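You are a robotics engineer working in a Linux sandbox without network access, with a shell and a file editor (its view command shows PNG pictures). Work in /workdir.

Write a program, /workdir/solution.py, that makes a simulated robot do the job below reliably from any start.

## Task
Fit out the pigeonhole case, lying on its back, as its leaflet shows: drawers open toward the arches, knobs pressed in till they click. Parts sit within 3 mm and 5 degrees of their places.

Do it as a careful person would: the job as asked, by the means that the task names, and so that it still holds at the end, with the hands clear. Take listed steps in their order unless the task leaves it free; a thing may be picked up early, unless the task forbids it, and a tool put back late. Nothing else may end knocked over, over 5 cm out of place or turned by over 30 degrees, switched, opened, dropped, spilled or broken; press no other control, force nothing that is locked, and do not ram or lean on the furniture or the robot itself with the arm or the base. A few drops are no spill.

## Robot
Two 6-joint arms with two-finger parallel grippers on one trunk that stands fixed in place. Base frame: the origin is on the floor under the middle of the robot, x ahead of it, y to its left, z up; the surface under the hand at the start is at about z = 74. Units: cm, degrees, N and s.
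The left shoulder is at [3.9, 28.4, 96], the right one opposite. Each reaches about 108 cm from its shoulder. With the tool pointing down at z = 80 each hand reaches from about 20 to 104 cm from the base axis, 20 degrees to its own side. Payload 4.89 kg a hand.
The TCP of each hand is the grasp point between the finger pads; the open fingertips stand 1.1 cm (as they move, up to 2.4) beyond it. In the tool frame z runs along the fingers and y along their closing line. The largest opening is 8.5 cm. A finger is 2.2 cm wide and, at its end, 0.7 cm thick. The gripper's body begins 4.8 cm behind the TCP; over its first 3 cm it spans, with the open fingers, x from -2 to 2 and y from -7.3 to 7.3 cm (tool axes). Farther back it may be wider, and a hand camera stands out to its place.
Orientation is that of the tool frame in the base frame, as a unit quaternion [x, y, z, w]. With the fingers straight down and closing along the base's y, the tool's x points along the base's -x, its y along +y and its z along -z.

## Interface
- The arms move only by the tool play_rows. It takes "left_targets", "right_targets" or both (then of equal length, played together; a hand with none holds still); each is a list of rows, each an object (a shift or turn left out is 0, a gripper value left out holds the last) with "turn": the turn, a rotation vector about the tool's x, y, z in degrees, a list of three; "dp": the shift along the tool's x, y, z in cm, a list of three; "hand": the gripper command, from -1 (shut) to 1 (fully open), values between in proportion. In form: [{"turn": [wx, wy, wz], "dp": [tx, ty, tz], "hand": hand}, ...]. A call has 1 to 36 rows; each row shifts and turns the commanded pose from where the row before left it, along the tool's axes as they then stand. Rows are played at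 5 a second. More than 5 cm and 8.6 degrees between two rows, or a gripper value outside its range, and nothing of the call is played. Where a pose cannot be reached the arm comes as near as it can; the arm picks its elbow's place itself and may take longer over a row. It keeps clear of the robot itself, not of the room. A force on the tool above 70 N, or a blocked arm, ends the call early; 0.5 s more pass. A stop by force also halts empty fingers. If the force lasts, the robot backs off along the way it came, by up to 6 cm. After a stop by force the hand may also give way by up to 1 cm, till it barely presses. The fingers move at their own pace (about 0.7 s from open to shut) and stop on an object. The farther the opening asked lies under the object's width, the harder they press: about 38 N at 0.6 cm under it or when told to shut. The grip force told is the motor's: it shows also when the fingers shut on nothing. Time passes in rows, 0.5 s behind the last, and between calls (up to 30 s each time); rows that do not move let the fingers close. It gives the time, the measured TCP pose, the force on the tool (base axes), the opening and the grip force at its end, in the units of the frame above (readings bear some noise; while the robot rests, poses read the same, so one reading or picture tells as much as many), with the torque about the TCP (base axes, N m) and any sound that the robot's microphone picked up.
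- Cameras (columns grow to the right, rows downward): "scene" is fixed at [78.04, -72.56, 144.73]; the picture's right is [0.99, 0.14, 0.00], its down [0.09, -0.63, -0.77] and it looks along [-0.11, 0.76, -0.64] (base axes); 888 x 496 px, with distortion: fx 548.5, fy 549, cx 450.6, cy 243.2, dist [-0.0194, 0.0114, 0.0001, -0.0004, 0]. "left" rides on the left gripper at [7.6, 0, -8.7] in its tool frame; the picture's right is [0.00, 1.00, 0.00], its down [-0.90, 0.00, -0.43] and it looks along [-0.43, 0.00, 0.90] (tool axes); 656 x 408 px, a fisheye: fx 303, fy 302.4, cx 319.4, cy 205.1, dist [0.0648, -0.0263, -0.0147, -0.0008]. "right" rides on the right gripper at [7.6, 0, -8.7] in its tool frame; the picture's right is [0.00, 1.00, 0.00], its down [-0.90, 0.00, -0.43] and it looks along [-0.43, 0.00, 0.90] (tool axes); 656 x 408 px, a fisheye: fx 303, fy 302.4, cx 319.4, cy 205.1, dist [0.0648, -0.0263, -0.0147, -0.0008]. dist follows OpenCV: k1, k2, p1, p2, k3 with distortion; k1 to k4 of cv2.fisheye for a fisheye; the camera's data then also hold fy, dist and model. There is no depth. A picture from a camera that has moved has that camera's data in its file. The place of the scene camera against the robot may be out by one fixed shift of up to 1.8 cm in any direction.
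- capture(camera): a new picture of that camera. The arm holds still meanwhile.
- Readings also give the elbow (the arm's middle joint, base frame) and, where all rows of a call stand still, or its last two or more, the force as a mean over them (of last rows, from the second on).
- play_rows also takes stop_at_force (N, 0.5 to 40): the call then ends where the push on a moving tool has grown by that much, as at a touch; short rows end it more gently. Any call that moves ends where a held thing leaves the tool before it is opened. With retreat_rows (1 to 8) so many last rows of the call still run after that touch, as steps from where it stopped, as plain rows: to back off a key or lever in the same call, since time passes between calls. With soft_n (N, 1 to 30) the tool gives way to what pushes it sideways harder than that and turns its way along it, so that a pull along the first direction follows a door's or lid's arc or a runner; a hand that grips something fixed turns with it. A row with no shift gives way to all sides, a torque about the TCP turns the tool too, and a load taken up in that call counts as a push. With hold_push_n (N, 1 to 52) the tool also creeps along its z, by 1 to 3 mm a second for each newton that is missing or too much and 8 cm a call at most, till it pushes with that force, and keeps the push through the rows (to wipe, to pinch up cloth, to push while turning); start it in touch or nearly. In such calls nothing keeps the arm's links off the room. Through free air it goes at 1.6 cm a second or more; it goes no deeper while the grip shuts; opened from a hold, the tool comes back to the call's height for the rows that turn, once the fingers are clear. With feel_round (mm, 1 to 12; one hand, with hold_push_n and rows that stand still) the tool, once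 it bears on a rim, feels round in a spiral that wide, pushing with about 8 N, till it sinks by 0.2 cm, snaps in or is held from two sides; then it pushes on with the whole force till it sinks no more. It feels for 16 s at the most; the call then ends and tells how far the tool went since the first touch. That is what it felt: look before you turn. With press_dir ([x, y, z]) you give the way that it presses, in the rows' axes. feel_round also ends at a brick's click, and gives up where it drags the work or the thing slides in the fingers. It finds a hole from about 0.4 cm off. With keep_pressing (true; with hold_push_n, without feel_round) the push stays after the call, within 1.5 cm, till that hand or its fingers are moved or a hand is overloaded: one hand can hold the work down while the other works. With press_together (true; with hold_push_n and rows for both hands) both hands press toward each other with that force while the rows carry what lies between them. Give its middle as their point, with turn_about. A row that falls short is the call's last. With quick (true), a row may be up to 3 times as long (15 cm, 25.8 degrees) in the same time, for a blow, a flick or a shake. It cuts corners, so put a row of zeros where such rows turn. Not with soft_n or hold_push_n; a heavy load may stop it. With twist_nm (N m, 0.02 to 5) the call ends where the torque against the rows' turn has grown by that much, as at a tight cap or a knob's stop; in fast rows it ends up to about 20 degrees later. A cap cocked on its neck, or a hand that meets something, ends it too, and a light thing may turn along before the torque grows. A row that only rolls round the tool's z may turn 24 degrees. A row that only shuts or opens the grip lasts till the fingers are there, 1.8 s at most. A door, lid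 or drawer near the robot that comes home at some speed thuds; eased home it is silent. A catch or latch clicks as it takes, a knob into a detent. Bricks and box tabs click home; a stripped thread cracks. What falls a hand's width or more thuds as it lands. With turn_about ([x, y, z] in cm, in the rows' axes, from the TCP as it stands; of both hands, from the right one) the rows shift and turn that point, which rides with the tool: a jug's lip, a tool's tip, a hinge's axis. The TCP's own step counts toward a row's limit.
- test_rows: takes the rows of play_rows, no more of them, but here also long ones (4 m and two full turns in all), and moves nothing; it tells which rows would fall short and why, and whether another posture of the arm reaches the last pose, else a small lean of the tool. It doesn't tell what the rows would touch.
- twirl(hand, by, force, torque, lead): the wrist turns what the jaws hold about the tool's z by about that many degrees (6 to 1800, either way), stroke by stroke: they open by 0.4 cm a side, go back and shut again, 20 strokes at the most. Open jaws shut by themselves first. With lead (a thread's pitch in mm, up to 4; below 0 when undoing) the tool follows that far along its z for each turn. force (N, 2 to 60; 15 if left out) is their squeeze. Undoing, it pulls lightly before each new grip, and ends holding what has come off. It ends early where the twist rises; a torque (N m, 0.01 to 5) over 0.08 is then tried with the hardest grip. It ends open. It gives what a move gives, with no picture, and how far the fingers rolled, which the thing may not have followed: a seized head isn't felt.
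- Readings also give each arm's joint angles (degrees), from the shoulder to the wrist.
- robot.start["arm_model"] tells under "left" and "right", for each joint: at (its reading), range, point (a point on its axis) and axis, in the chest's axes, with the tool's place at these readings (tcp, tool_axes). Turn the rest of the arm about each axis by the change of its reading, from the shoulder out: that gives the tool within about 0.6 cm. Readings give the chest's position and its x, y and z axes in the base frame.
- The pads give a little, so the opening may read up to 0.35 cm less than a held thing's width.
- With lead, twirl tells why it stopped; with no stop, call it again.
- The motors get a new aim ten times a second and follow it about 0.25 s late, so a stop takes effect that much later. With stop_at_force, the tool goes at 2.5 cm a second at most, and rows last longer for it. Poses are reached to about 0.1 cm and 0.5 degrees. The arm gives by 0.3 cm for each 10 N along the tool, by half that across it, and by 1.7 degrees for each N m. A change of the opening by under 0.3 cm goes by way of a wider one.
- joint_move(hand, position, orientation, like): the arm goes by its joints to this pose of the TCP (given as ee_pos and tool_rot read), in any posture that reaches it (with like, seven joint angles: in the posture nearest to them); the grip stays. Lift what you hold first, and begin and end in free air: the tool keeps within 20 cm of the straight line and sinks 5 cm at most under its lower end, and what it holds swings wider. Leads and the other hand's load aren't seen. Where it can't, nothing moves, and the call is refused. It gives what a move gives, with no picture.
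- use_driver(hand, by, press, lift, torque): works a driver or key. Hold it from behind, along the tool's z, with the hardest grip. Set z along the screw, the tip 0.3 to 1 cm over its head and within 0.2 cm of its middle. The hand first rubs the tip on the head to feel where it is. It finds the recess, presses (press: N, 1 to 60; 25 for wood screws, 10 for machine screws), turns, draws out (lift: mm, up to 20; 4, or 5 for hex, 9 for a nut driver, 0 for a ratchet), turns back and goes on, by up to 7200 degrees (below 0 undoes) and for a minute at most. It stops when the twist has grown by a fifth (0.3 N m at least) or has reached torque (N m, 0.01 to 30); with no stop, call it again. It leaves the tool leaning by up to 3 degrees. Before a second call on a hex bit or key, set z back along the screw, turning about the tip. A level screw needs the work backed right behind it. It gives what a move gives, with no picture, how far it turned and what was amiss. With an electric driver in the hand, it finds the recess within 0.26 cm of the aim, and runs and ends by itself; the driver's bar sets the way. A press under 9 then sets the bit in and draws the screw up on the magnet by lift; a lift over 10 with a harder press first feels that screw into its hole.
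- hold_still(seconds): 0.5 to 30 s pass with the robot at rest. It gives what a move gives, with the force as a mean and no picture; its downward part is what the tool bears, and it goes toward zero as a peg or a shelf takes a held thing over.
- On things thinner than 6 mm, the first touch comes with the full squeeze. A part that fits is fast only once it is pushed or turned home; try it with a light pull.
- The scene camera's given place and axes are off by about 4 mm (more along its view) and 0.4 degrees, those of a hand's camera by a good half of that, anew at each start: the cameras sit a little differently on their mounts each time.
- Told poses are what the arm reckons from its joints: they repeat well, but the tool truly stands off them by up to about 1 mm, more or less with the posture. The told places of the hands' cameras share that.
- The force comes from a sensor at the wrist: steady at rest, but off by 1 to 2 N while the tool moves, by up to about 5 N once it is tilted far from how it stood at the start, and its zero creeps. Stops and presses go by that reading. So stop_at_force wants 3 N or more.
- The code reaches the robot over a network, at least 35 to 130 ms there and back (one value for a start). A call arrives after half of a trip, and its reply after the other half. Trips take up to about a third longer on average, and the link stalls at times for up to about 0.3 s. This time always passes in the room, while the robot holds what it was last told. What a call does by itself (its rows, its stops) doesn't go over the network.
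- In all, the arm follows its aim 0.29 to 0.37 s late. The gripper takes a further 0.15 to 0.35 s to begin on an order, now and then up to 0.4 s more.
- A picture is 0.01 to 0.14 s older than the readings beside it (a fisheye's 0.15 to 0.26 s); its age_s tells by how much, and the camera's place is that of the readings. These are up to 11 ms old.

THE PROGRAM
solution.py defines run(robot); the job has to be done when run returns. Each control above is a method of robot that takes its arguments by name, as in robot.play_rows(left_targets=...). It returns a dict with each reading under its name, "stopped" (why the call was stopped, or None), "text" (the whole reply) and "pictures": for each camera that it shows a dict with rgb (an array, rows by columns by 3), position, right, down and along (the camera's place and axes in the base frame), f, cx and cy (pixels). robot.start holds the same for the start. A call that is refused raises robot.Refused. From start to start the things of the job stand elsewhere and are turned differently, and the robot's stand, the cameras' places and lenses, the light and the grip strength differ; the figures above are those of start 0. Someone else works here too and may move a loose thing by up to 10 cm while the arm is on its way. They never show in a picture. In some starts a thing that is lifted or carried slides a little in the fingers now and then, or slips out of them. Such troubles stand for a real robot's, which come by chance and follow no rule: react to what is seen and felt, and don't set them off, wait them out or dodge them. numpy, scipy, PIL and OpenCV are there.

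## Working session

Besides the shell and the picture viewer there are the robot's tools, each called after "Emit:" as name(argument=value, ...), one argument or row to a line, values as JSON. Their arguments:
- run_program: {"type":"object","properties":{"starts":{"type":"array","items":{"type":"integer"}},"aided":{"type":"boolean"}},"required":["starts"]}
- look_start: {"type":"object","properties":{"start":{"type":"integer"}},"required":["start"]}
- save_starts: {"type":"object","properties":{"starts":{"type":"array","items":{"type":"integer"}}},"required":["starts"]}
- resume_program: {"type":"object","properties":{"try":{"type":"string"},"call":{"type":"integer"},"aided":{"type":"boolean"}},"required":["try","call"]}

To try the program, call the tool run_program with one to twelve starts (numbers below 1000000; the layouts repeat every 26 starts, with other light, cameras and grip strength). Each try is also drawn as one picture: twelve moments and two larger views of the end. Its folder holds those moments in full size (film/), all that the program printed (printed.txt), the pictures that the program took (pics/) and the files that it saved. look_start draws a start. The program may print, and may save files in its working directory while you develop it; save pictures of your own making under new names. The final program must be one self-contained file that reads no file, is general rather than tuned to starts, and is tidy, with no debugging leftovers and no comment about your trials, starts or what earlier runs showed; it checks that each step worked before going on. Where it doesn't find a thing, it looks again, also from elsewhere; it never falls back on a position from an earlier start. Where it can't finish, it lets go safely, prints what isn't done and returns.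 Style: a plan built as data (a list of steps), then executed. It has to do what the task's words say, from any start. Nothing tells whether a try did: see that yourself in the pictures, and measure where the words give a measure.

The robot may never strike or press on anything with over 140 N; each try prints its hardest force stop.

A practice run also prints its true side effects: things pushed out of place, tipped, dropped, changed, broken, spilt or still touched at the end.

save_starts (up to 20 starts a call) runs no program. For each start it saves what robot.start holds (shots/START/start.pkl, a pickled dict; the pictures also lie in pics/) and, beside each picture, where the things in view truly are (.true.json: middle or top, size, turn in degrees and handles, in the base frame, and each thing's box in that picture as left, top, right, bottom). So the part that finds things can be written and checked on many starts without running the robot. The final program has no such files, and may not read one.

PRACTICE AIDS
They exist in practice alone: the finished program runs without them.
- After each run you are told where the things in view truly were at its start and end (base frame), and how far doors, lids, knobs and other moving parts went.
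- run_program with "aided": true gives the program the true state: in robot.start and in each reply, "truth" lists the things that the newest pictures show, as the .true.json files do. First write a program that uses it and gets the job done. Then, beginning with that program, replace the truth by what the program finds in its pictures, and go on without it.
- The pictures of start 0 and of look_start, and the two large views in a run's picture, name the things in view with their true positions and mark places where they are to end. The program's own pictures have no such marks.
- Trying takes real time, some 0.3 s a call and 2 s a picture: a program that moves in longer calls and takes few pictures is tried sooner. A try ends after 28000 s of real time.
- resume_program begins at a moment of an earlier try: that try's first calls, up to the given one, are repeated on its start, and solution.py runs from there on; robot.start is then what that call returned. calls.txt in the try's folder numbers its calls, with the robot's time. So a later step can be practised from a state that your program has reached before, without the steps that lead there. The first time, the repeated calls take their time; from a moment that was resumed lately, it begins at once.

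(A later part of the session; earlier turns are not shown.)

Emit:
run_program(
  starts=[120,121,122,123,124,125,126,127,128,129,130,131],
)

```text
start 120: the program ran to its end; ended at 1973 s after 1201 calls; force stops 0; side effects: none; picture: runs/031_start120/film.png
truly, at the start (base frame, cm): pigeonhole case middle [69.7, 21.5, 79.2], turned 119.0 degrees; grooved divider middle [45.5, 40.5, 78.6], turned -45.0 degrees; grooved divider middle [48.9, 37.1, 78.6], turned -45.0 degrees; grooved divider middle [52.3, 33.7, 78.6], turned -45.0 degrees; shelf slat middle [83.2, -5.9, 78.6], turned -45.0 degrees; stamp drawer middle [37.1, 30.5, 78.2], turned -37.0 degrees; arched valance middle [49.6, 4.3, 74.4], turned -40.0 degrees; shelf slat middle [86.3, -2.8, 78.6], turned -45.0 degrees; stamp drawer middle [33.3, 22.4, 78.2], turned 115.0 degrees; arched valance middle [70.9, -10.8, 74.4], turned -47.0 degrees; shelf slat middle [89.4, 0.4, 78.6], turned -45.0 degrees; stamp drawer middle [42.3, 15.1, 78.2], turned 92.0 degrees; arched valance middle [62.0, -5.1, 74.4], turned -177.0 degrees; shelf slat middle [92.6, 3.5, 78.6], turned -45.0 degrees; stamp drawer middle [52.5, 10.6, 78.2], turned -63.0 degrees; arched valance middle [68.8, -1.6, 74.4], turned -51.0 degrees
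truly, at the end (base frame, cm): pigeonhole case middle [69.7, 21.5, 79.2], turned 119.0 degrees; grooved divider middle [73.8, 14.4, 79.0], turned 119.0 degrees; grooved divider middle [69.8, 21.6, 79.0], turned 119.0 degrees; grooved divider middle [65.9, 28.8, 79.0], turned 119.0 degrees; shelf slat middle [78.2, 12.2, 79.0], turned 120.0 degrees; stamp drawer middle [68.2, 34.8, 79.0], turned 120.0 degrees; arched valance middle [58.9, 29.6, 82.8], turned 119.0 degrees; shelf slat middle [74.1, 19.3, 79.0], turned 119.0 degrees; stamp drawer middle [80.2, 13.4, 79.0], turned 120.0 degrees; arched valance middle [66.9, 15.3, 82.8], turned 119.0 degrees; shelf slat middle [70.2, 26.4, 79.0], turned 118.0 degrees; stamp drawer middle [76.1, 20.4, 79.0], turned 120.0 degrees; arched valance middle [62.9, 22.4, 82.8], turned 119.0 degrees; shelf slat middle [66.2, 33.6, 79.0], turned 120.0 degrees; stamp drawer middle [72.1, 27.6, 79.0], turned 119.0 degrees; arched valance middle [71.0, 8.1, 82.8], turned 119.0 degrees

start 121: the program ran to its end; ended at 1322 s after 771 calls; force stops 0; side effects: case drawer1 on the floor; case drawer2 on the floor; picture: runs/031_start121/film.png
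truly, at the start (base frame, cm): pigeonhole case middle [67.9, 15.3, 79.2], turned -68.0 degrees; grooved divider middle [41.9, 37.0, 78.6], turned -45.0 degrees; grooved divider middle [45.3, 33.6, 78.6], turned -45.0 degrees; grooved divider middle [48.7, 30.2, 78.6], turned -45.0 degrees; shelf slat middle [79.7, -9.4, 78.6], turned -45.0 degrees; stamp drawer middle [27.7, 24.2, 78.2], turned -120.0 degrees; arched valance middle [57.2, -3.5, 74.4], turned -53.0 degrees; shelf slat middle [82.8, -6.3, 78.6], turned -45.0 degrees; stamp drawer middle [35.0, 18.6, 78.2], turned -46.0 degrees; arched valance middle [47.9, -1.4, 74.4], turned -52.0 degrees; shelf slat middle [85.9, -3.2, 78.6], turned -45.0 degrees; stamp drawer middle [43.4, 11.8, 78.2], turned 132.0 degrees; arched valance middle [76.1, -13.1, 74.4], turned 135.0 degrees; shelf slat middle [89.0, -0.1, 78.6], turned -45.0 degrees; stamp drawer middle [50.2, 5.1, 78.2], turned -59.0 degrees; arched valance middle [66.1, -15.9, 74.4], turned 141.0 degrees
truly, at the end (base frame, cm): pigeonhole case middle [67.9, 15.3, 79.2], turned -68.0 degrees; grooved divider middle [64.7, 22.8, 79.0], turned -68.0 degrees; grooved divider middle [67.8, 15.3, 79.0], turned -68.0 degrees; grooved divider middle [70.7, 7.6, 79.0], turned -68.0 degrees; shelf slat middle [63.8, 18.1, 79.0], turned -67.0 degrees; stamp drawer middle [41.4, 56.2, 1.9], turned -72.0 degrees; arched valance middle [57.2, -3.5, 74.4], turned -53.0 degrees; shelf slat middle [66.8, 10.4, 79.0], turned -69.0 degrees; stamp drawer middle [9.0, 114.5, 3.5], turned 68.0 degrees; arched valance middle [47.9, -1.4, 74.4], turned -52.0 degrees; shelf slat middle [60.7, 25.7, 79.0], turned 111.0 degrees; stamp drawer middle [61.7, 17.2, 79.0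], turned -68.0 degrees; arched valance middle [76.1, -13.1, 74.4], turned 135.0 degrees; shelf slat middle [69.8, 2.8, 79.0], turned -68.0 degrees; stamp drawer middle [58.6, 24.9, 79.0], turned -69.0 degrees; arched valance middle [66.1, -15.9, 74.4], turned 141.0 degrees
Stopped: no drawer can be taken to its place.  Not fitted: 2 x drawer, 4 x knob, 4 x valance, 1 x cornice

start 122: the program ran to its end; ended at 1990 s after 1213 calls; force stops 0; side effects: none; picture: runs/031_start122/film.png
truly, at the start (base frame, cm): pigeonhole case middle [69.7, 2.7, 79.2], turned 149.0 degrees; grooved divider middle [41.9, 22.8, 78.6], turned -45.0 degrees; grooved divider middle [45.3, 19.4, 78.6], turned -45.0 degrees; grooved divider middle [48.7, 16.1, 78.6], turned -45.0 degrees; shelf slat middle [79.7, -23.5, 78.6], turned -45.0 degrees; stamp drawer middle [27.7, 7.6, 78.2], turned 163.0 degrees; arched valance middle [49.9, -18.2, 74.4], turned 133.0 degrees; shelf slat middle [82.8, -20.4, 78.6], turned -45.0 degrees; stamp drawer middle [37.4, 1.4, 78.2], turned -117.0 degrees; arched valance middle [66.1, -28.5, 74.4], turned 6.0 degrees; shelf slat middle [85.9, -17.3, 78.6], turned -45.0 degrees; stamp drawer middle [43.2, -7.4, 78.2], turned -128.0 degrees; arched valance middle [58.1, -15.9, 74.4], turned -11.0 degrees; shelf slat middle [89.0, -14.2, 78.6], turned -45.0 degrees; stamp drawer middle [53.9, -7.3, 78.2], turned -44.0 degrees; arched valance middle [74.1, -24.6, 74.4], turned 153.0 degrees
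truly, at the end (base frame, cm): pigeonhole case middle [69.7, 2.7, 79.2], turned 149.0 degrees; grooved divider middle [76.8, -1.4, 79.0], turned 149.0 degrees; grooved divider middle [69.8, 2.8, 79.0], turned 149.0 degrees; grooved divider middle [62.9, 7.1, 79.0], turned 149.0 degrees; shelf slat middle [81.7, -1.3, 79.0], turned 149.0 degrees; stamp drawer middle [82.9, 0.8, 79.0], turned 149.0 degrees; arched valance middle [77.4, -8.4, 82.8], turned 149.0 degrees; shelf slat middle [74.7, 3.0, 79.0], turned 149.0 degrees; stamp drawer middle [61.9, 13.5, 79.0], turned 149.0 degrees; arched valance middle [63.4, 0.1, 82.8], turned 149.0 degrees; shelf slat middle [67.7, 7.2, 79.0], turned 148.0 degrees; stamp drawer middle [68.9, 9.1, 79.0], turned 149.0 degrees; arched valance middle [56.4, 4.3, 82.8], turned 149.0 degrees; shelf slat middle [60.7, 11.5, 79.0], turned 149.0 degrees; stamp drawer middle [75.9, 5.0, 79.0], turned 149.0 degrees; arched valance middle [70.4, -4.1, 82.8], turned 149.0 degrees

start 123: the program ran to its end; ended at 1796 s after 1189 calls; force stops 0; side effects: none; picture: runs/031_start123/film.png
truly, at the start (base frame, cm): pigeonhole case middle [68.3, -4.7, 79.2], turned -47.0 degrees; grooved divider middle [45.5, 19.3, 78.6], turned -45.0 degrees; grooved divider middle [48.9, 15.9, 78.6], turned -45.0 degrees; grooved divider middle [52.3, 12.5, 78.6], turned -45.0 degrees; shelf slat middle [83.2, -27.1, 78.6], turned -45.0 degrees; stamp drawer middle [30.4, 4.9, 78.2], turned -109.0 degrees; arched valance middle [59.0, -21.4, 74.4], turned -50.0 degrees; shelf slat middle [86.3, -24.0, 78.6], turned -45.0 degrees; stamp drawer middle [38.5, 0.3, 78.2], turned -118.0 degrees; arched valance middle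 [69.8, -35.2, 74.4], turned 62.0 degrees; shelf slat middle [89.4, -20.9, 78.6], turned -45.0 degrees; stamp drawer middle [49.1, -7.6, 78.2], turned -31.0 degrees; arched valance middle [66.5, -21.4, 74.4], turned -45.0 degrees; shelf slat middle [92.6, -17.7, 78.6], turned -45.0 degrees; stamp drawer middle [53.0, -14.8, 78.2], turned -132.0 degrees; arched valance middle [82.5, -48.1, 74.4], turned -35.0 degrees
truly, at the end (base frame, cm): pigeonhole case middle [68.3, -4.7, 79.2], turned -47.0 degrees; grooved divider middle [62.6, 1.2, 79.0], turned -47.0 degrees; grooved divider middle [68.1, -4.9, 79.0], turned -47.0 degrees; grooved divider middle [73.8, -10.8, 79.0], turned -47.0 degrees; shelf slat middle [57.8, 2.3, 79.0], turned -46.0 degrees; stamp drawer middle [72.9, -17.3, 79.0], turned -47.0 degrees; arched valance middle [69.4, 2.0, 82.8], turned -48.0 degrees; shelf slat middle [63.4, -3.7, 79.0], turned -48.0 degrees; stamp drawer middle [67.3, -11.3, 79.0], turned -47.0 degrees; arched valance middle [80.7, -9.9, 82.8], turned -46.0 degrees; shelf slat middle [68.9, -9.7, 79.0], turned -46.0 degrees; stamp drawer middle [56.0, 0.7, 79.0], turned -46.0 degrees; arched valance middle [63.8, 8.0, 82.8], turned -47.0 degrees; shelf slat middle [74.7, -15.6, 79.0], turned -46.0 degrees; stamp drawer middle [61.6, -5.3, 79.0], turned -47.0 degrees; arched valance middle [75.0, -4.0, 82.8], turned -47.0 degrees

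start 124: the program ran to its end; ended at 1156 s after 683 calls; force stops 0; side effects: none; picture: runs/031_start124/film.png
truly, at the start (base frame, cm): pigeonhole case middle [74.0, 17.9, 79.2], turned 144.0 degrees; grooved divider middle [45.5, 40.5, 78.6], turned -45.0 degrees; grooved divider middle [48.9, 37.1, 78.6], turned -45.0 degrees; grooved divider middle [52.3, 33.7, 78.6], turned -45.0 degrees; shelf slat middle [83.2, -5.9, 78.6], turned -45.0 degrees; stamp drawer middle [42.7, 20.6, 78.2], turned -66.0 degrees; arched valance middle [64.0, -2.4, 74.4], turned 72.0 degrees; shelf slat middle [86.3, -2.8, 78.6], turned -45.0 degrees; stamp drawer middle [37.2, 14.7, 78.2], turned -27.0 degrees; arched valance middle [74.4, -22.5, 74.4], turned -39.0 degrees; shelf slat middle [89.4, 0.4, 78.6], turned -45.0 degrees; stamp drawer middle [31.3, 29.6, 78.2], turned -175.0 degrees; arched valance middle [59.9, 5.4, 74.4], turned -7.0 degrees; shelf slat middle [92.6, 3.5, 78.6], turned -45.0 degrees; stamp drawer middle [49.2, 12.2, 78.2], turned -41.0 degrees; arched valance middle [90.5, -21.3, 74.4], turned 44.0 degrees
truly, at the end (base frame, cm): pigeonhole case middle [74.0, 18.0, 79.2], turned 144.0 degrees; grooved divider middle [73.9, 18.9, 75.3], turned 96.0 degrees; grooved divider middle [80.8, 13.3, 79.0], turned 144.0 degrees; grooved divider middle [54.9, 33.5, 76.6], turned -45.0 degrees; shelf slat middle [83.2, -5.9, 78.6], turned -45.0 degrees; stamp drawer middle [42.7, 20.6, 78.2], turned -66.0 degrees; arched valance middle [64.0, -2.4, 74.4], turned 72.0 degrees; shelf slat middle [86.3, -2.8, 78.6], turned -45.0 degrees; stamp drawer middle [37.2, 14.7, 78.2], turned -27.0 degrees; arched valance middle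 [74.4, -22.5, 74.4], turned -39.0 degrees; shelf slat middle [89.4, 0.4, 78.6], turned -45.0 degrees; stamp drawer middle [31.3, 29.6, 78.2], turned -175.0 degrees; arched valance middle [59.9, 5.4, 74.4], turned -7.0 degrees; shelf slat middle [92.6, 3.5, 78.6], turned -45.0 degrees; stamp drawer middle [49.2, 12.2, 78.2], turned -41.0 degrees; arched valance middle [90.5, -21.3, 74.4], turned 44.0 degrees
Stopped: no divider can be taken to its place.  Not fitted: 2 x divider, 4 x slat, 4 x drawer, 4 x knob, 4 x valance, 1 x cornice

start 125: the program ran to its end; ended at 2244 s after 1426 calls; force stops 0; side effects: none; picture: runs/031_start125/film.png
truly, at the start (base frame, cm): pigeonhole case middle [69.5, 20.5, 79.2], turned -57.0 degrees; grooved divider middle [45.5, 40.5, 78.6], turned -45.0 degrees; grooved divider middle [48.9, 37.1, 78.6], turned -45.0 degrees; grooved divider middle [52.3, 33.7, 78.6], turned -45.0 degrees; shelf slat middle [83.2, -5.9, 78.6], turned -45.0 degrees; stamp drawer middle [38.1, 29.9, 78.2], turned -125.0 degrees; arched valance middle [60.0, -1.1, 74.4], turned -38.0 degrees; shelf slat middle [86.3, -2.8, 78.6], turned -45.0 degrees; stamp drawer middle [41.7, 20.6, 78.2], turned -107.0 degrees; arched valance middle [69.1, -11.1, 74.4], turned -57.0 degrees; shelf slat middle [89.4, 0.4, 78.6], turned -45.0 degrees; stamp drawer middle [48.0, 13.8, 78.2], turned 162.0 degrees; arched valance middle [62.7, 3.9, 74.4], turned -56.0 degrees; shelf slat middle [92.6, 3.5, 78.6], turned -45.0 degrees; stamp drawer middle [52.2, 4.6, 78.2], turned -49.0 degrees; arched valance middle [72.2, -6.4, 74.4], turned -48.0 degrees
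truly, at the end (base frame, cm): pigeonhole case middle [69.5, 20.5, 79.2], turned -57.0 degrees; grooved divider middle [64.9, 27.3, 79.0], turned -57.0 degrees; grooved divider middle [69.2, 20.4, 79.0], turned -57.0 degrees; grooved divider middle [73.8, 13.6, 79.0], turned -57.0 degrees; shelf slat middle [69.3, 15.6, 79.0], turned -56.0 degrees; stamp drawer middle [58.6, 28.1, 79.0], turned -57.0 degrees; arched valance middle [80.8, 13.2, 82.8], turned -56.0 degrees; shelf slat middle [64.9, 22.4, 79.0], turned 122.0 degrees; stamp drawer middle [71.9, 7.5, 79.0], turned -57.0 degrees; arched valance middle [76.2, 20.0, 82.8], turned -56.0 degrees; shelf slat middle [60.4, 29.3, 79.0], turned -57.0 degrees; stamp drawer middle [62.9, 21.2, 79.0], turned -57.0 degrees; arched valance middle [71.8, 27.0, 82.8], turned -57.0 degrees; shelf slat middle [73.8, 8.7, 79.0], turned -57.0 degrees; stamp drawer middle [67.4, 14.3, 79.0], turned -56.0 degrees; arched valance middle [67.4, 33.8, 82.8], turned -58.0 degrees

start 126: the program ran to its end; ended at 2366 s after 1461 calls; force stops 0; side effects: none; picture: runs/031_start126/film.png
truly, at the start (base frame, cm): pigeonhole case middle [73.3, 8.8, 79.2], turned -55.0 degrees; grooved divider middle [45.5, 26.4, 78.6], turned -45.0 degrees; grooved divider middle [48.9, 23.0, 78.6], turned -45.0 degrees; grooved divider middle [52.3, 19.6, 78.6], turned -45.0 degrees; shelf slat middle [83.2, -20.0, 78.6], turned -45.0 degrees; stamp drawer middle [43.8, 11.7, 78.2], turned 124.0 degrees; arched valance middle [58.2, -16.3, 74.4], turned -48.0 degrees; shelf slat middle [86.3, -16.9, 78.6], turned -45.0 degrees; stamp drawer middle [38.1, 3.7, 78.2], turned -46.0 degrees; arched valance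 middle [99.6, -28.1, 74.4], turned 49.0 degrees; shelf slat middle [89.4, -13.8, 78.6], turned -45.0 degrees; stamp drawer middle [46.8, -2.8, 78.2], turned -127.0 degrees; arched valance middle [62.7, -10.9, 74.4], turned -45.0 degrees; shelf slat middle [92.6, -10.7, 78.6], turned -45.0 degrees; stamp drawer middle [54.4, -6.8, 78.2], turned -117.0 degrees; arched valance middle [71.0, -23.5, 74.4], turned 99.0 degrees
truly, at the end (base frame, cm): pigeonhole case middle [73.3, 8.8, 79.2], turned -55.0 degrees; grooved divider middle [68.5, 15.4, 79.0], turned -55.0 degrees; grooved divider middle [73.2, 8.7, 79.0], turned -55.0 degrees; grooved divider middle [77.8, 1.9, 79.0], turned -55.0 degrees; shelf slat middle [63.9, 17.3, 79.0], turned -55.0 degrees; stamp drawer middle [71.4, 2.3, 79.0], turned -55.0 degrees; arched valance middle [70.7, 22.0, 82.8], turned -55.0 degrees; shelf slat middle [68.7, 10.5, 79.0], turned -55.0 degrees; stamp drawer middle [62.0, 15.9, 79.0], turned -54.0 degrees; arched valance middle [80.1, 8.6, 82.8], turned -55.0 degrees; shelf slat middle [73.3, 3.7, 79.0], turned -56.0 degrees; stamp drawer middle [66.7, 9.1, 79.0], turned -55.0 degrees; arched valance middle [75.4, 15.2, 82.8], turned -55.0 degrees; shelf slat middle [78.0, -3.0, 79.0], turned -54.0 degrees; stamp drawer middle [76.0, -4.3, 79.0], turned -55.0 degrees; arched valance middle [84.8, 1.8, 82.8], turned -54.0 degrees

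start 127: the program ran to its end; ended at 2157 s after 1312 calls; force stops 0; side effects: none; picture: runs/031_start127/film.png
truly, at the start (base frame, cm): pigeonhole case middle [68.4, 9.3, 79.2], turned -45.0 degrees; grooved divider middle [45.5, 33.4, 78.6], turned -45.0 degrees; grooved divider middle [48.9, 30.1, 78.6], turned -45.0 degrees; grooved divider middle [52.3, 26.7, 78.6], turned -45.0 degrees; shelf slat middle [83.2, -12.9, 78.6], turned -45.0 degrees; stamp drawer middle [37.5, 15.0, 78.2], turned 125.0 degrees; arched valance middle [60.0, -11.9, 74.4], turned -22.0 degrees; shelf slat middle [86.3, -9.8, 78.6], turned -45.0 degrees; stamp drawer middle [33.6, 24.1, 78.2], turned 65.0 degrees; arched valance middle [65.5, -20.2, 74.4], turned -28.0 degrees; shelf slat middle [89.4, -6.7, 78.6], turned -45.0 degrees; stamp drawer middle [44.2, 5.9, 78.2], turned 113.0 degrees; arched valance middle [65.0, -6.8, 74.4], turned -41.0 degrees; shelf slat middle [92.6, -3.6, 78.6], turned -45.0 degrees; stamp drawer middle [55.5, -2.1, 78.2], turned 133.0 degrees; arched valance middle [71.4, -15.0, 74.4], turned 3.0 degrees
truly, at the end (base frame, cm): pigeonhole case middle [68.4, 9.3, 79.2], turned -45.0 degrees; grooved divider middle [62.4, 14.9, 79.0], turned -45.0 degrees; grooved divider middle [68.3, 9.2, 79.1], turned -45.0 degrees; grooved divider middle [74.1, 3.4, 79.1], turned -45.0 degrees; shelf slat middle [57.7, 16.0, 79.0], turned -45.0 degrees; stamp drawer middle [61.9, 8.5, 79.0], turned -46.0 degrees; arched valance middle [69.4, 16.0, 82.8], turned -45.0 degrees; shelf slat middle [63.5, 10.2, 79.0], turned -44.0 degrees; stamp drawer middle [73.4, -3.1, 79.0], turned -45.0 degrees; arched valance middle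 [75.1, 10.2, 82.9], turned -46.0 degrees; shelf slat middle [69.3, 4.4, 79.0], turned -46.0 degrees; stamp drawer middle [67.6, 2.7, 79.0], turned -45.0 degrees; arched valance middle [63.6, 21.9, 82.8], turned -46.0 degrees; shelf slat middle [75.1, -1.4, 79.0], turned -45.0 degrees; stamp drawer middle [56.1, 14.3, 79.0], turned -45.0 degrees; arched valance middle [81.0, 4.5, 82.9], turned -45.0 degrees

start 128: the program ran to its end; ended at 1819 s after 1113 calls; force stops 0; side effects: none; picture: runs/031_start128/film.png
truly, at the start (base frame, cm): pigeonhole case middle [72.8, 0.0, 79.2], turned 140.0 degrees; grooved divider middle [45.5, 19.3, 78.6], turned -45.0 degrees; grooved divider middle [48.9, 15.9, 78.6], turned -45.0 degrees; grooved divider middle [52.3, 12.5, 78.6], turned -45.0 degrees; shelf slat middle [83.2, -27.1, 78.6], turned -45.0 degrees; stamp drawer middle [44.0, 2.6, 78.2], turned 146.0 degrees; arched valance middle [61.7, -26.4, 74.4], turned -85.0 degrees; shelf slat middle [86.3, -24.0, 78.6], turned -45.0 degrees; stamp drawer middle [38.2, -4.3, 78.2], turned -137.0 degrees; arched valance middle [68.8, -34.7, 74.4], turned -110.0 degrees; shelf slat middle [89.4, -20.9, 78.6], turned -45.0 degrees; stamp drawer middle [42.4, -8.9, 78.2], turned -139.0 degrees; arched valance middle [50.0, -12.2, 74.4], turned -141.0 degrees; shelf slat middle [92.6, -17.7, 78.6], turned -45.0 degrees; stamp drawer middle [54.4, -17.2, 78.2], turned 63.0 degrees; arched valance middle [69.4, -24.9, 74.4], turned -49.0 degrees
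truly, at the end (base frame, cm): pigeonhole case middle [72.8, 0.0, 79.2], turned 140.0 degrees; grooved divider middle [79.1, -5.2, 79.0], turned 140.0 degrees; grooved divider middle [72.9, 0.1, 79.0], turned 140.0 degrees; grooved divider middle [66.6, 5.4, 79.0], turned 140.0 degrees; shelf slat middle [84.0, -5.8, 79.0], turned 141.0 degrees; stamp drawer middle [66.7, 11.9, 79.0], turned 140.0 degrees; arched valance middle [78.6, -12.1, 82.8], turned 140.0 degrees; shelf slat middle [77.7, -0.5, 79.0], turned 140.0 degrees; stamp drawer middle [79.1, 1.2, 79.0], turned 140.0 degrees; arched valance middle [72.4, -6.8, 82.8], turned 140.0 degrees; shelf slat middle [71.4, 4.8, 79.0], turned 140.0 degrees; stamp drawer middle [72.9, 6.7, 79.0], turned 140.0 degrees; arched valance middle [59.8, 3.7, 82.8], turned 140.0 degrees; shelf slat middle [65.2, 10.1, 79.0], turned 140.0 degrees; stamp drawer middle [85.5, -4.0, 79.0], turned 140.0 degrees; arched valance middle [66.1, -1.6, 82.8], turned 140.0 degrees

start 129: the program ran to its end; ended at 2610 s after 1533 calls; force stops 0; side effects: none; picture: runs/031_start129/film.png
truly, at the start (base frame, cm): pigeonhole case middle [50.5, -37.8, 79.2], turned -90.0 degrees; grooved divider middle [50.8, -3.5, 78.6], turned -90.0 degrees; grooved divider middle [50.8, -8.3, 78.6], turned -90.0 degrees; grooved divider middle [50.8, -13.1, 78.6], turned -90.0 degrees; shelf slat middle [44.7, -63.0, 78.6], turned -90.0 degrees; stamp drawer middle [36.8, -4.0, 78.2], turned -71.0 degrees; arched valance middle [32.2, -34.6, 74.4], turned -150.0 degrees; shelf slat middle [49.1, -63.0, 78.6], turned -90.0 degrees; stamp drawer middle [29.8, -13.3, 78.2], turned -90.0 degrees; arched valance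 middle [30.9, -58.2, 74.4], turned -95.0 degrees; shelf slat middle [53.5, -63.0, 78.6], turned -90.0 degrees; stamp drawer middle [34.1, -23.3, 78.2], turned -45.0 degrees; arched valance middle [36.2, -45.0, 74.4], turned -91.0 degrees; shelf slat middle [57.9, -63.0, 78.6], turned -90.0 degrees; stamp drawer middle [29.3, -46.0, 78.2], turned 77.0 degrees; arched valance middle [36.2, -55.8, 74.4], turned -88.0 degrees
truly, at the end (base frame, cm): pigeonhole case middle [50.5, -37.8, 79.2], turned -90.0 degrees; grooved divider middle [50.1, -29.6, 79.0], turned -90.0 degrees; grooved divider middle [50.3, -37.8, 79.0], turned -90.0 degrees; grooved divider middle [50.4, -46.0, 79.0], turned -90.0 degrees; shelf slat middle [47.7, -50.1, 79.0], turned 90.0 degrees; stamp drawer middle [45.4, -41.8, 79.0], turned -90.0 degrees; arched valance middle [55.9, -25.4, 82.8], turned -90.0 degrees; shelf slat middle [47.5, -33.7, 79.0], turned 91.0 degrees; stamp drawer middle [45.2, -25.5, 79.0], turned -89.0 degrees; arched valance middle [56.0, -41.8, 82.8], turned -90.0 degrees; shelf slat middle [47.5, -25.5, 79.0], turned 90.0 degrees; stamp drawer middle [45.2, -33.7, 79.0], turned -90.0 degrees; arched valance middle [56.0, -50.0, 82.8], turned -90.0 degrees; shelf slat middle [47.6, -41.9, 79.0], turned 91.0 degrees; stamp drawer middle [45.4, -50.2, 79.0], turned -89.0 degrees; arched valance middle [55.9, -33.6, 82.8], turned -90.0 degrees

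start 130: the program ran to its end; ended at 1947 s after 1218 calls; force stops 0; side effects: none; picture: runs/031_start130/film.png
truly, at the start (base frame, cm): pigeonhole case middle [64.9, 12.9, 79.2], turned -45.0 degrees; grooved divider middle [41.9, 37.0, 78.6], turned -45.0 degrees; grooved divider middle [45.3, 33.6, 78.6], turned -45.0 degrees; grooved divider middle [48.7, 30.2, 78.6], turned -45.0 degrees; shelf slat middle [79.7, -9.4, 78.6], turned -45.0 degrees; stamp drawer middle [28.6, 25.4, 78.2], turned -107.0 degrees; arched valance middle [46.8, 13.8, 74.4], turned 128.0 degrees; shelf slat middle [82.8, -6.3, 78.6], turned -45.0 degrees; stamp drawer middle [40.2, 9.5, 78.2], turned 38.0 degrees; arched valance middle [62.2, -15.7, 74.4], turned -10.0 degrees; shelf slat middle [85.9, -3.2, 78.6], turned -45.0 degrees; stamp drawer middle [33.9, 18.2, 78.2], turned -55.0 degrees; arched valance middle [59.2, -4.2, 74.4], turned -30.0 degrees; shelf slat middle [89.0, -0.1, 78.6], turned -45.0 degrees; stamp drawer middle [49.1, 1.0, 78.2], turned 127.0 degrees; arched valance middle [74.5, -9.1, 74.4], turned 137.0 degrees
truly, at the end (base frame, cm): pigeonhole case middle [64.9, 12.9, 79.2], turned -45.0 degrees; grooved divider middle [59.0, 18.6, 79.0], turned -45.0 degrees; grooved divider middle [64.8, 12.8, 79.0], turned -45.0 degrees; grooved divider middle [70.6, 6.9, 79.0], turned -45.0 degrees; shelf slat middle [54.2, 19.5, 79.0], turned -45.0 degrees; stamp drawer middle [69.8, 0.5, 79.0], turned -45.0 degrees; arched valance middle [60.1, 25.5, 82.8], turned -45.0 degrees; shelf slat middle [60.0, 13.8, 79.0], turned -45.0 degrees; stamp drawer middle [52.5, 17.9, 79.0], turned -45.0 degrees; arched valance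 middle [77.5, 8.0, 82.8], turned -45.0 degrees; shelf slat middle [65.8, 7.9, 79.0], turned -46.0 degrees; stamp drawer middle [64.1, 6.2, 79.0], turned -45.0 degrees; arched valance middle [65.8, 19.6, 82.8], turned -45.0 degrees; shelf slat middle [71.6, 2.1, 79.0], turned -45.0 degrees; stamp drawer middle [58.4, 12.3, 79.0], turned -45.0 degrees; arched valance middle [71.6, 13.8, 82.8], turned -46.0 degrees

start 131: the program ran to its end; ended at 2036 s after 1246 calls; force stops 0; side effects: none; picture: runs/031_start131/film.png
truly, at the start (base frame, cm): pigeonhole case middle [72.0, 5.8, 79.2], turned -45.0 degrees; grooved divider middle [49.0, 29.9, 78.6], turned -45.0 degrees; grooved divider middle [52.4, 26.5, 78.6], turned -45.0 degrees; grooved divider middle [55.8, 23.1, 78.6], turned -45.0 degrees; shelf slat middle [86.8, -16.5, 78.6], turned -45.0 degrees; stamp drawer middle [34.2, 12.1, 78.2], turned -36.0 degrees; arched valance middle [61.0, -14.6, 74.4], turned -9.0 degrees; shelf slat middle [89.9, -13.4, 78.6], turned -45.0 degrees; stamp drawer middle [43.1, 15.4, 78.2], turned 167.0 degrees; arched valance middle [56.9, -0.9, 74.4], turned 99.0 degrees; shelf slat middle [93.0, -10.3, 78.6], turned -45.0 degrees; stamp drawer middle [45.1, 4.5, 78.2], turned 137.0 degrees; arched valance middle [65.2, -9.0, 74.4], turned -42.0 degrees; shelf slat middle [96.1, -7.1, 78.6], turned -45.0 degrees; stamp drawer middle [78.6, 20.1, 78.2], turned -28.0 degrees; arched valance middle [74.6, -14.7, 74.4], turned -24.0 degrees
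truly, at the end (base frame, cm): pigeonhole case middle [72.0, 5.8, 79.2], turned -45.0 degrees; grooved divider middle [66.0, 11.5, 79.0], turned -45.0 degrees; grooved divider middle [71.8, 5.6, 79.0], turned -45.0 degrees; grooved divider middle [77.6, -0.2, 79.0], turned -45.0 degrees; shelf slat middle [61.2, 12.5, 79.0], turned -45.0 degrees; stamp drawer middle [65.3, 5.0, 79.0], turned -45.0 degrees; arched valance middle [78.7, 6.8, 82.8], turned -44.0 degrees; shelf slat middle [67.0, 6.7, 79.0], turned -45.0 degrees; stamp drawer middle [71.2, -0.8, 79.0], turned -45.0 degrees; arched valance middle [67.1, 18.4, 82.8], turned -45.0 degrees; shelf slat middle [72.8, 0.8, 79.0], turned -45.0 degrees; stamp drawer middle [59.5, 10.8, 79.0], turned -45.0 degrees; arched valance middle [72.9, 12.5, 82.8], turned -45.0 degrees; shelf slat middle [78.7, -5.0, 79.0], turned -44.0 degrees; stamp drawer middle [77.0, -6.6, 79.0], turned -45.0 degrees; arched valance middle [84.5, 0.9, 82.8], turned -44.0 degrees
```

```bash
cd /workdir; ls; ls -d */ | head -50; ls -d runs/031* 2>/dev/null; find . -maxdepth 2 -name '031_*' | head -20; cmp solution.py dev/final_031.py && echo same
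```

```text
__pycache__
dev
layouts.txt
pics
plotlay.py
runs
shots
solution.py
src
start0
__pycache__/
dev/
pics/
runs/
shots/
src/
start0/
runs/031_start120
runs/031_start121
runs/031_start122
runs/031_start123
runs/031_start124
runs/031_start125
runs/031_start126
runs/031_start127
runs/031_start128
runs/031_start129
runs/031_start130
runs/031_start131
./runs/031_start126
./runs/031_start121
./runs/031_start123
./runs/031_start125
./runs/031_start130
./runs/031_start131
./runs/031_start122
./runs/031_start128
./runs/031_start127
./runs/031_start124
./runs/031_start120
./runs/031_start129
same
```

```bash
cd /workdir; cat dev/fw.py; cat dev/fin.py; cat dev/lib.py; cat dev/final.sh
```

```text
exec(open('/workdir/dev/fin.py').read())
P=pics_of(sys.argv[1]);r=FakeRobot(start_of(0));A={k:Arm(r,k) for k in('left','right')};o=''
for i in range(int(sys.argv[2]),min(len(P),int(sys.argv[3]))):
    n,c,f=P[i];h=View.told_pose(json.load(open(f[:-4]+'.json')))@inverse(A[c].mount)
    o+=f'{i}:n{n}{c[0]}({h[0,3]:.0f},{h[1,3]:.0f},{h[2,3]:.1f})/{slope(-h[:3,2]):.0f} '
print(o)
"""dev: views of a final run (no log)"""
exec(open('/workdir/dev/lib.py').read())
def pics_of(name):
    out=[]
    for f in sorted(glob.glob(f'/workdir/runs/{name}/pics/*.png'),key=lambda f:int(os.path.basename(f).split('_')[0])):
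        n,cam=os.path.basename(f)[:-4].split('_')[:2]
        if cam in('left','right'): out.append((int(n),cam,f))
    return out
def pic(f): return dict(json.load(open(f[:-4]+'.json')),rgb=cv2.imread(f)[...,::-1].copy())
if __name__=='__main__' and sys.argv[0].endswith('fin.py'):
    ims=[];names=[]
    for a in sys.argv[3:]:
        r,ids=a.split(':');P=pics_of(r)
        for i in map(int,ids.split(',')): ims.append(pic(P[i][2])['rgb']);names.append(f'{r[4:]} {i%len(P)} n{P[i][0]}')
    show(ims,int(sys.argv[1]),float(sys.argv[2]),names=names)
def replay(name,n):
    """a bench whose looks are served from a final run's pictures"""
    P=pics_of(name);st=dict(start_of(n%26));st['pictures']={c:pic(f) for _,c,f in P[:2]}
    told={a:Arm(FakeRobot(start_of(n%26)),a).mount for a in('left','right')}
    for c in told:
        h=View.told_pose(st['pictures'][c])@inverse(told[c]);st[c+'_ee_pos']=h[:3,3];st[c+'_tool_rot']=Rotation.from_matrix(h[:3,:3]).as_quat()
    b=Bench(FakeRobot(st));b.next=2
    def view(i,opening=8.5):
        _,c,f=P[i];arm=[a for a in b.arms if a.name==c][0];p=pic(f)
        arm.pose=View.told_pose(p)@inverse(told[c]);U,_,Vt=np.linalg.svd(arm.pose[:3,:3]);arm.pose[:3,:3]=U@Vt;arm.opening=opening;return View(p,arm)
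    for a in b.arms:
        def play(poses,opening=None,a=a,**k): a.pose=poses[-1]
        def look(a=a):
            v=view(b.next);assert v.arm is a,b.next;b.next+=1;return v
        a.play,a.look=play,look
    b.view=view;return b
"""dev: load the src files into one namespace"""
import glob,pickle,sys,os,time
import numpy as np
np.set_printoptions(precision=2,suppress=True,linewidth=170)
for _f in sorted(glob.glob('/workdir/src/*.py')):
    exec(compile(open(_f).read(),_f,'exec'))
class FakeRobot:
    def __init__(s,start): s.start=start
def load(f): return pickle.load(open(f,'rb'))
def start_of(n): return load(f'/workdir/shots/{n}/start.pkl')
import json
def truth(n):
    out={}
    for c in('scene','left','right'):
        for t in json.load(open(f'/workdir/shots/{n%26}/pics/000_{c}.true.json'))['things']: out[(t['name'],tuple(t['centre']))]=t
    return list(out.values())
_PIC=start_of(0)['pictures']['left']
def views_of(log,arms=None):
    if arms is None:
        r=FakeRobot(start_of(0));arms={k:Arm(r,k) for k in('left','right')}
        for d in log: arms[d['arm']].mount=d['mount'].copy()
    V=[]
    for d in log:
        a=arms[d['arm']];a.pose=d['hand'];a.opening=d['opening']
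        v=View(dict(_PIC,rgb=cv2.imdecode(d['rgb'],1)),a);v.tag=d['tag'];V.append(v)
    return V,arms
def show(ims,cols=2,s=1.0,out='/workdir/pics/a.png',names=None):
    o=[]
    for k,i in enumerate(ims):
        if i.dtype!=np.uint8: i=np.uint8(np.clip(i,0,1)*255)
        i=np.dstack([i]*3) if i.ndim==2 else i[...,::-1]
        i=np.ascontiguousarray(cv2.resize(i,None,fx=s,fy=s,interpolation=cv2.INTER_CUBIC if s>1 else cv2.INTER_AREA))
        cv2.putText(i,str(names[k] if names else k),(4,14),0,.5,(0,255,255));o.append(i)
    H=max(i.shape[0] for i in o);W=max(i.shape[1] for i in o)
    o=[cv2.copyMakeBorder(i,0,H-i.shape[0]+2,0,W-i.shape[1]+2,0) for i in o]
    while len(o)%cols: o.append(o[0]*0)
    cv2.imwrite(out,np.vstack([np.hstack(o[k:k+cols]) for k in range(0,len(o),cols)]))
def mosaic(V,g,z):
    num=0;den=1e-9
    for v in V:
        P=g.points(z);uv=v.project(P);w=sample(v.usable,uv)*(unit(v.eye-P)[...,2])**24
        num=num+w[...,None]*sample(v.rgb,uv);den=den+w[...,None]
    return np.uint8(num/den)
def survey_of(n):
    f=sorted(glob.glob(f'/workdir/runs/*_start{n}/survey.pkl'))[-1];return load(f)
def bench_of(n):
    D=survey_of(n);V,arms=views_of(D['log'])
    for k,a in arms.items(): a.mount=D['mounts'][k]
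    b=Bench(FakeRobot(start_of(n)));b.arms=[arms['left'],arms['right']];b.views=V
    b.table=D['table'];b.length=D['length']
    b.things=[Thing({"case":CASE,"leaflet":LEAFLET}[k],p,k=="case") for k,p in D['things']];b.case=b.things[0]
    b.room=stack(b.room,b.table@FURNITURE)
    return b
def crop(v,p,r=50,s=3):
    u=v.project(np.array(p,float));M=np.array([[s,0,s*(r-u[0])],[0,s,s*(r-u[1])]])
    return cv2.warpAffine(v.rgb,M,(2*r*s,2*r*s),flags=cv2.INTER_CUBIC)
def tpose(t): return shift(*t['centre'][:2],t['foot_top_z'][1])@turn(z=t['yaw'])
KN={k.name:k for k in(CASE,LEAFLET,HOLDER,DIVIDER,SLAT,DRAWER,KNOB,VALANCE,CORNICE)}
def run_of(name):
    D=load(glob.glob(f'/workdir/runs/{name}/log.pkl')[0]);V,arms=views_of(D['log'])
    for k,a in arms.items(): a.mount=D['end']['mounts'][k]
    for v,d in zip(V,D['log']):
        v.load=d['load'] and Thing(KN[d['load'][0]],d['load'][1])
        v.things=[Thing(KN.get(n) or Kind(n,None,bx),p,f) for n,p,f,bx in d['state']['things']] if d['state'] else []
    return V,arms,D
def zoom(v,p,w=110,h=80,s=4,over=()):
    u=v.project(np.array(p,float)) if len(p)==3 else np.array(p,float);M=np.array([[s,0,s*(w-u[0])],[0,s,s*(h-u[1])]])
    im=cv2.warpAffine(v.rgb,M,(int(2*w*s),int(2*h*s)),flags=cv2.INTER_CUBIC)
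    for shape,pose in over:
        for q in v.project(moved(pose,shape.edges(moved(inverse(pose),v.eye))[0])):
            cv2.circle(im,tuple(np.int32(np.rint(M@[*q,1]))),1,(255,0,0),-1)
    return im

def bench_at(name,i):
    """bench as it was at view i of a run"""
    V,arms,D=run_of(name);n=int(name.split('start')[1]);st=D['log'][i]['state']
    b=Bench(FakeRobot(start_of(n%26)));b.arms=[arms['left'],arms['right']]
    b.table,b.length,b.room,b.unknown=st['table'],st['length'],st['room'],st['unknown']
    b.room=stack(b.room[:1],b.table@FURNITURE)
    b.calibrated=list(b.arms);b.active=arms[st['active']];b.things=V[i].things;b.case=b.things[0]
    first=[v for v in V if v.tag.startswith(('pick','take_hold','look/take_hold')) or 'take_hold' in v.tag][0]
    for k in (DIVIDER,SLAT): b.slots[k]=[t.pose for t in first.things if t.kind is k]
    return b,V
cd /workdir && cat src/*.py | grep -v -E '^ *note\(' | python -c "import sys;sys.stdout.write(sys.stdin.read().rstrip()+'\n')" > solution.py
```

```bash
cd /workdir; ls runs/031_start121 runs/031_start121/film; cat runs/031_start121/printed.txt; wc -l runs/031_start121/calls.txt; python dev/fw.py 031_start121 0 400
```

```text
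runs/031_start121:
calls.txt
film
film.png
pics
printed.txt
solution.py

runs/031_start121/film:
00_0s.png
01_38s.png
02_86s.png
03_128s.png
04_218s.png
05_304s.png
06_477s.png
07_660s.png
08_817s.png
09_965s.png
10_1192s.png
11_1322s.png
Stopped: no drawer can be taken to its place.  Not fitted: 2 x drawer, 4 x knob, 4 x valance, 1 x cornice
771 runs/031_start121/calls.txt
0:n0l(52,21,111.4)/0 1:n0r(50,-26,111.2)/0 2:n9l(68,10,105.4)/0 3:n13l(66,21,105.5)/0 4:n17l(70,11,105.5)/1 5:n21l(64,23,105.5)/1 6:n27r(71,-19,104.2)/0 7:n31r(84,-32,104.5)/0 8:n35r(82,-2,104.7)/15 9:n41l(33,19,104.4)/1 10:n44l(46,6,104.5)/0 11:n48l(58,-7,104.6)/0 12:n52l(77,12,104.5)/1 13:n56l(64,25,104.5)/1 14:n59l(51,37,104.6)/1 15:n65l(62,22,92.1)/0 16:n69l(72,3,92.1)/1 17:n72l(66,17,101.1)/12 18:n76l(67,24,91.0)/12 19:n79l(73,9,98.1)/0 20:n83l(67,19,92.1)/1 21:n90r(65,20,91.7)/1 22:n93r(75,6,91.9)/1 23:n97r(66,15,101.0)/12 24:n100r(66,26,91.1)/12 25:n104r(70,9,97.9)/0 26:n107r(64,16,92.0)/1 27:n112r(49,30,89.4)/1 28:n115r(49,30,82.8)/0 29:n124r(49,30,82.7)/0 30:n129r(71,8,95.2)/0 31:n132r(71,8,92.9)/0 32:n174r(71,8,88.6)/0 33:n181l(42,37,89.4)/0 34:n184l(42,37,82.8)/0 35:n193l(42,37,82.7)/1 36:n197l(65,23,95.2)/1 37:n200l(65,23,93.0)/1 38:n240l(65,23,88.7)/0 39:n245l(45,34,89.3)/1 40:n249l(45,34,82.9)/0 41:n257l(45,34,82.7)/0 42:n261l(68,15,95.2)/0 43:n264l(68,15,93.0)/1 44:n303l(68,15,88.7)/0 45:n309r(80,-10,89.4)/0 46:n313r(80,-10,82.9)/0 47:n321r(80,-10,82.8)/0 48:n325r(64,18,95.4)/0 49:n328r(64,18,93.9)/1 50:n367r(64,18,88.7)/0 51:n372r(83,-6,89.3)/0 52:n376r(83,-6,82.8)/0 53:n384r(83,-6,82.7)/0 54:n388r(67,10,95.3)/0 55:n391r(67,10,92.9)/0 56:n425r(67,10,88.7)/1 57:n430r(85,-3,89.6)/10 58:n433r(85,-3,83.0)/10 59:n441r(85,-3,82.9)/10 60:n447r(61,25,95.5)/10 61:n450r(61,25,93.1)/10 62:n488r(60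,26,88.8)/10 63:n496l(89,0,89.6)/10 64:n499l(89,0,82.9)/10 65:n507l(89,0,82.9)/10 66:n511l(70,3,95.5)/10 67:n514l(70,3,93.1)/9 68:n550l(70,2,88.8)/10 69:n555l(35,19,88.2)/0 70:n558l(35,19,82.8)/0 71:n566l(35,19,82.8)/0 72:n572l(36,23,102.1)/0 73:n576l(39,19,102.0)/0 74:n579l(37,20,102.0)/1 75:n582l(41,24,102.0)/1 76:n585l(45,22,93.0)/20 77:n588l(37,28,93.0)/20 78:n591l(32,24,93.1)/20 79:n594l(34,17,93.0)/20 80:n597l(40,15,93.0)/20 81:n601l(56,16,92.0)/1 82:n604l(66,19,92.0)/0 83:n608l(58,13,92.0)/1 84:n611l(65,21,91.9)/0 85:n614l(56,18,91.9)/1 86:n619r(69,-9,104.6)/1 87:n622r(82,-21,104.5)/1 88:n625r(84,-12,104.5)/15 89:n629l(31,30,104.5)/1 90:n632l(44,16,104.5)/0 91:n635l(56,4,104.6)/1 92:n638l(79,1,104.5)/1 93:n641l(66,14,104.4)/1 94:n644l(53,26,104.6)/0 95:n647l(41,39,104.5)/1 96:n652r(71,-19,104.4)/1 97:n655r(84,-32,104.4)/1 98:n658r(95,-16,104.7)/15 99:n661r(82,-1,104.6)/15 100:n665l(33,19,104.4)/1 101:n668l(45,6,104.5)/1 102:n671l(58,-7,104.6)/1 103:n674l(77,12,104.5)/1 104:n677l(64,25,104.6)/0 105:n681l(51,37,104.5)/1 106:n685r(69,-9,104.5)/0 107:n688r(82,-21,104.5)/0 108:n691r(84,-12,104.5)/15 109:n695l(31,30,104.6)/1 110:n698l(44,16,104.4)/1 111:n701l(56,4,104.5)/0 112:n704l(79,1,104.7)/1 113:n707l(66,14,104.5)/0 114:n711l(53,26,104.5)/0 115:n714l(41,40,104.5)/0 116:n718l(44,11,89.1)/0 117:n721l(44,11,83.8)/0 118:n729l(43,12,83.8)/1 119:n733l(61,17,96.7)/1 120:n736l(61,17,94.4)/1 121:n767l(62,17,88.7)/1 122:n772l(50,5,88.1)/0 123:n775l(50,5,82.8)/0 124:n783l(50,5,82.9)/0 125:n788l(58,25,95.9)/0 126:n791l(58,25,93.6)/1 127:n825l(58,25,88.7)/0 
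```

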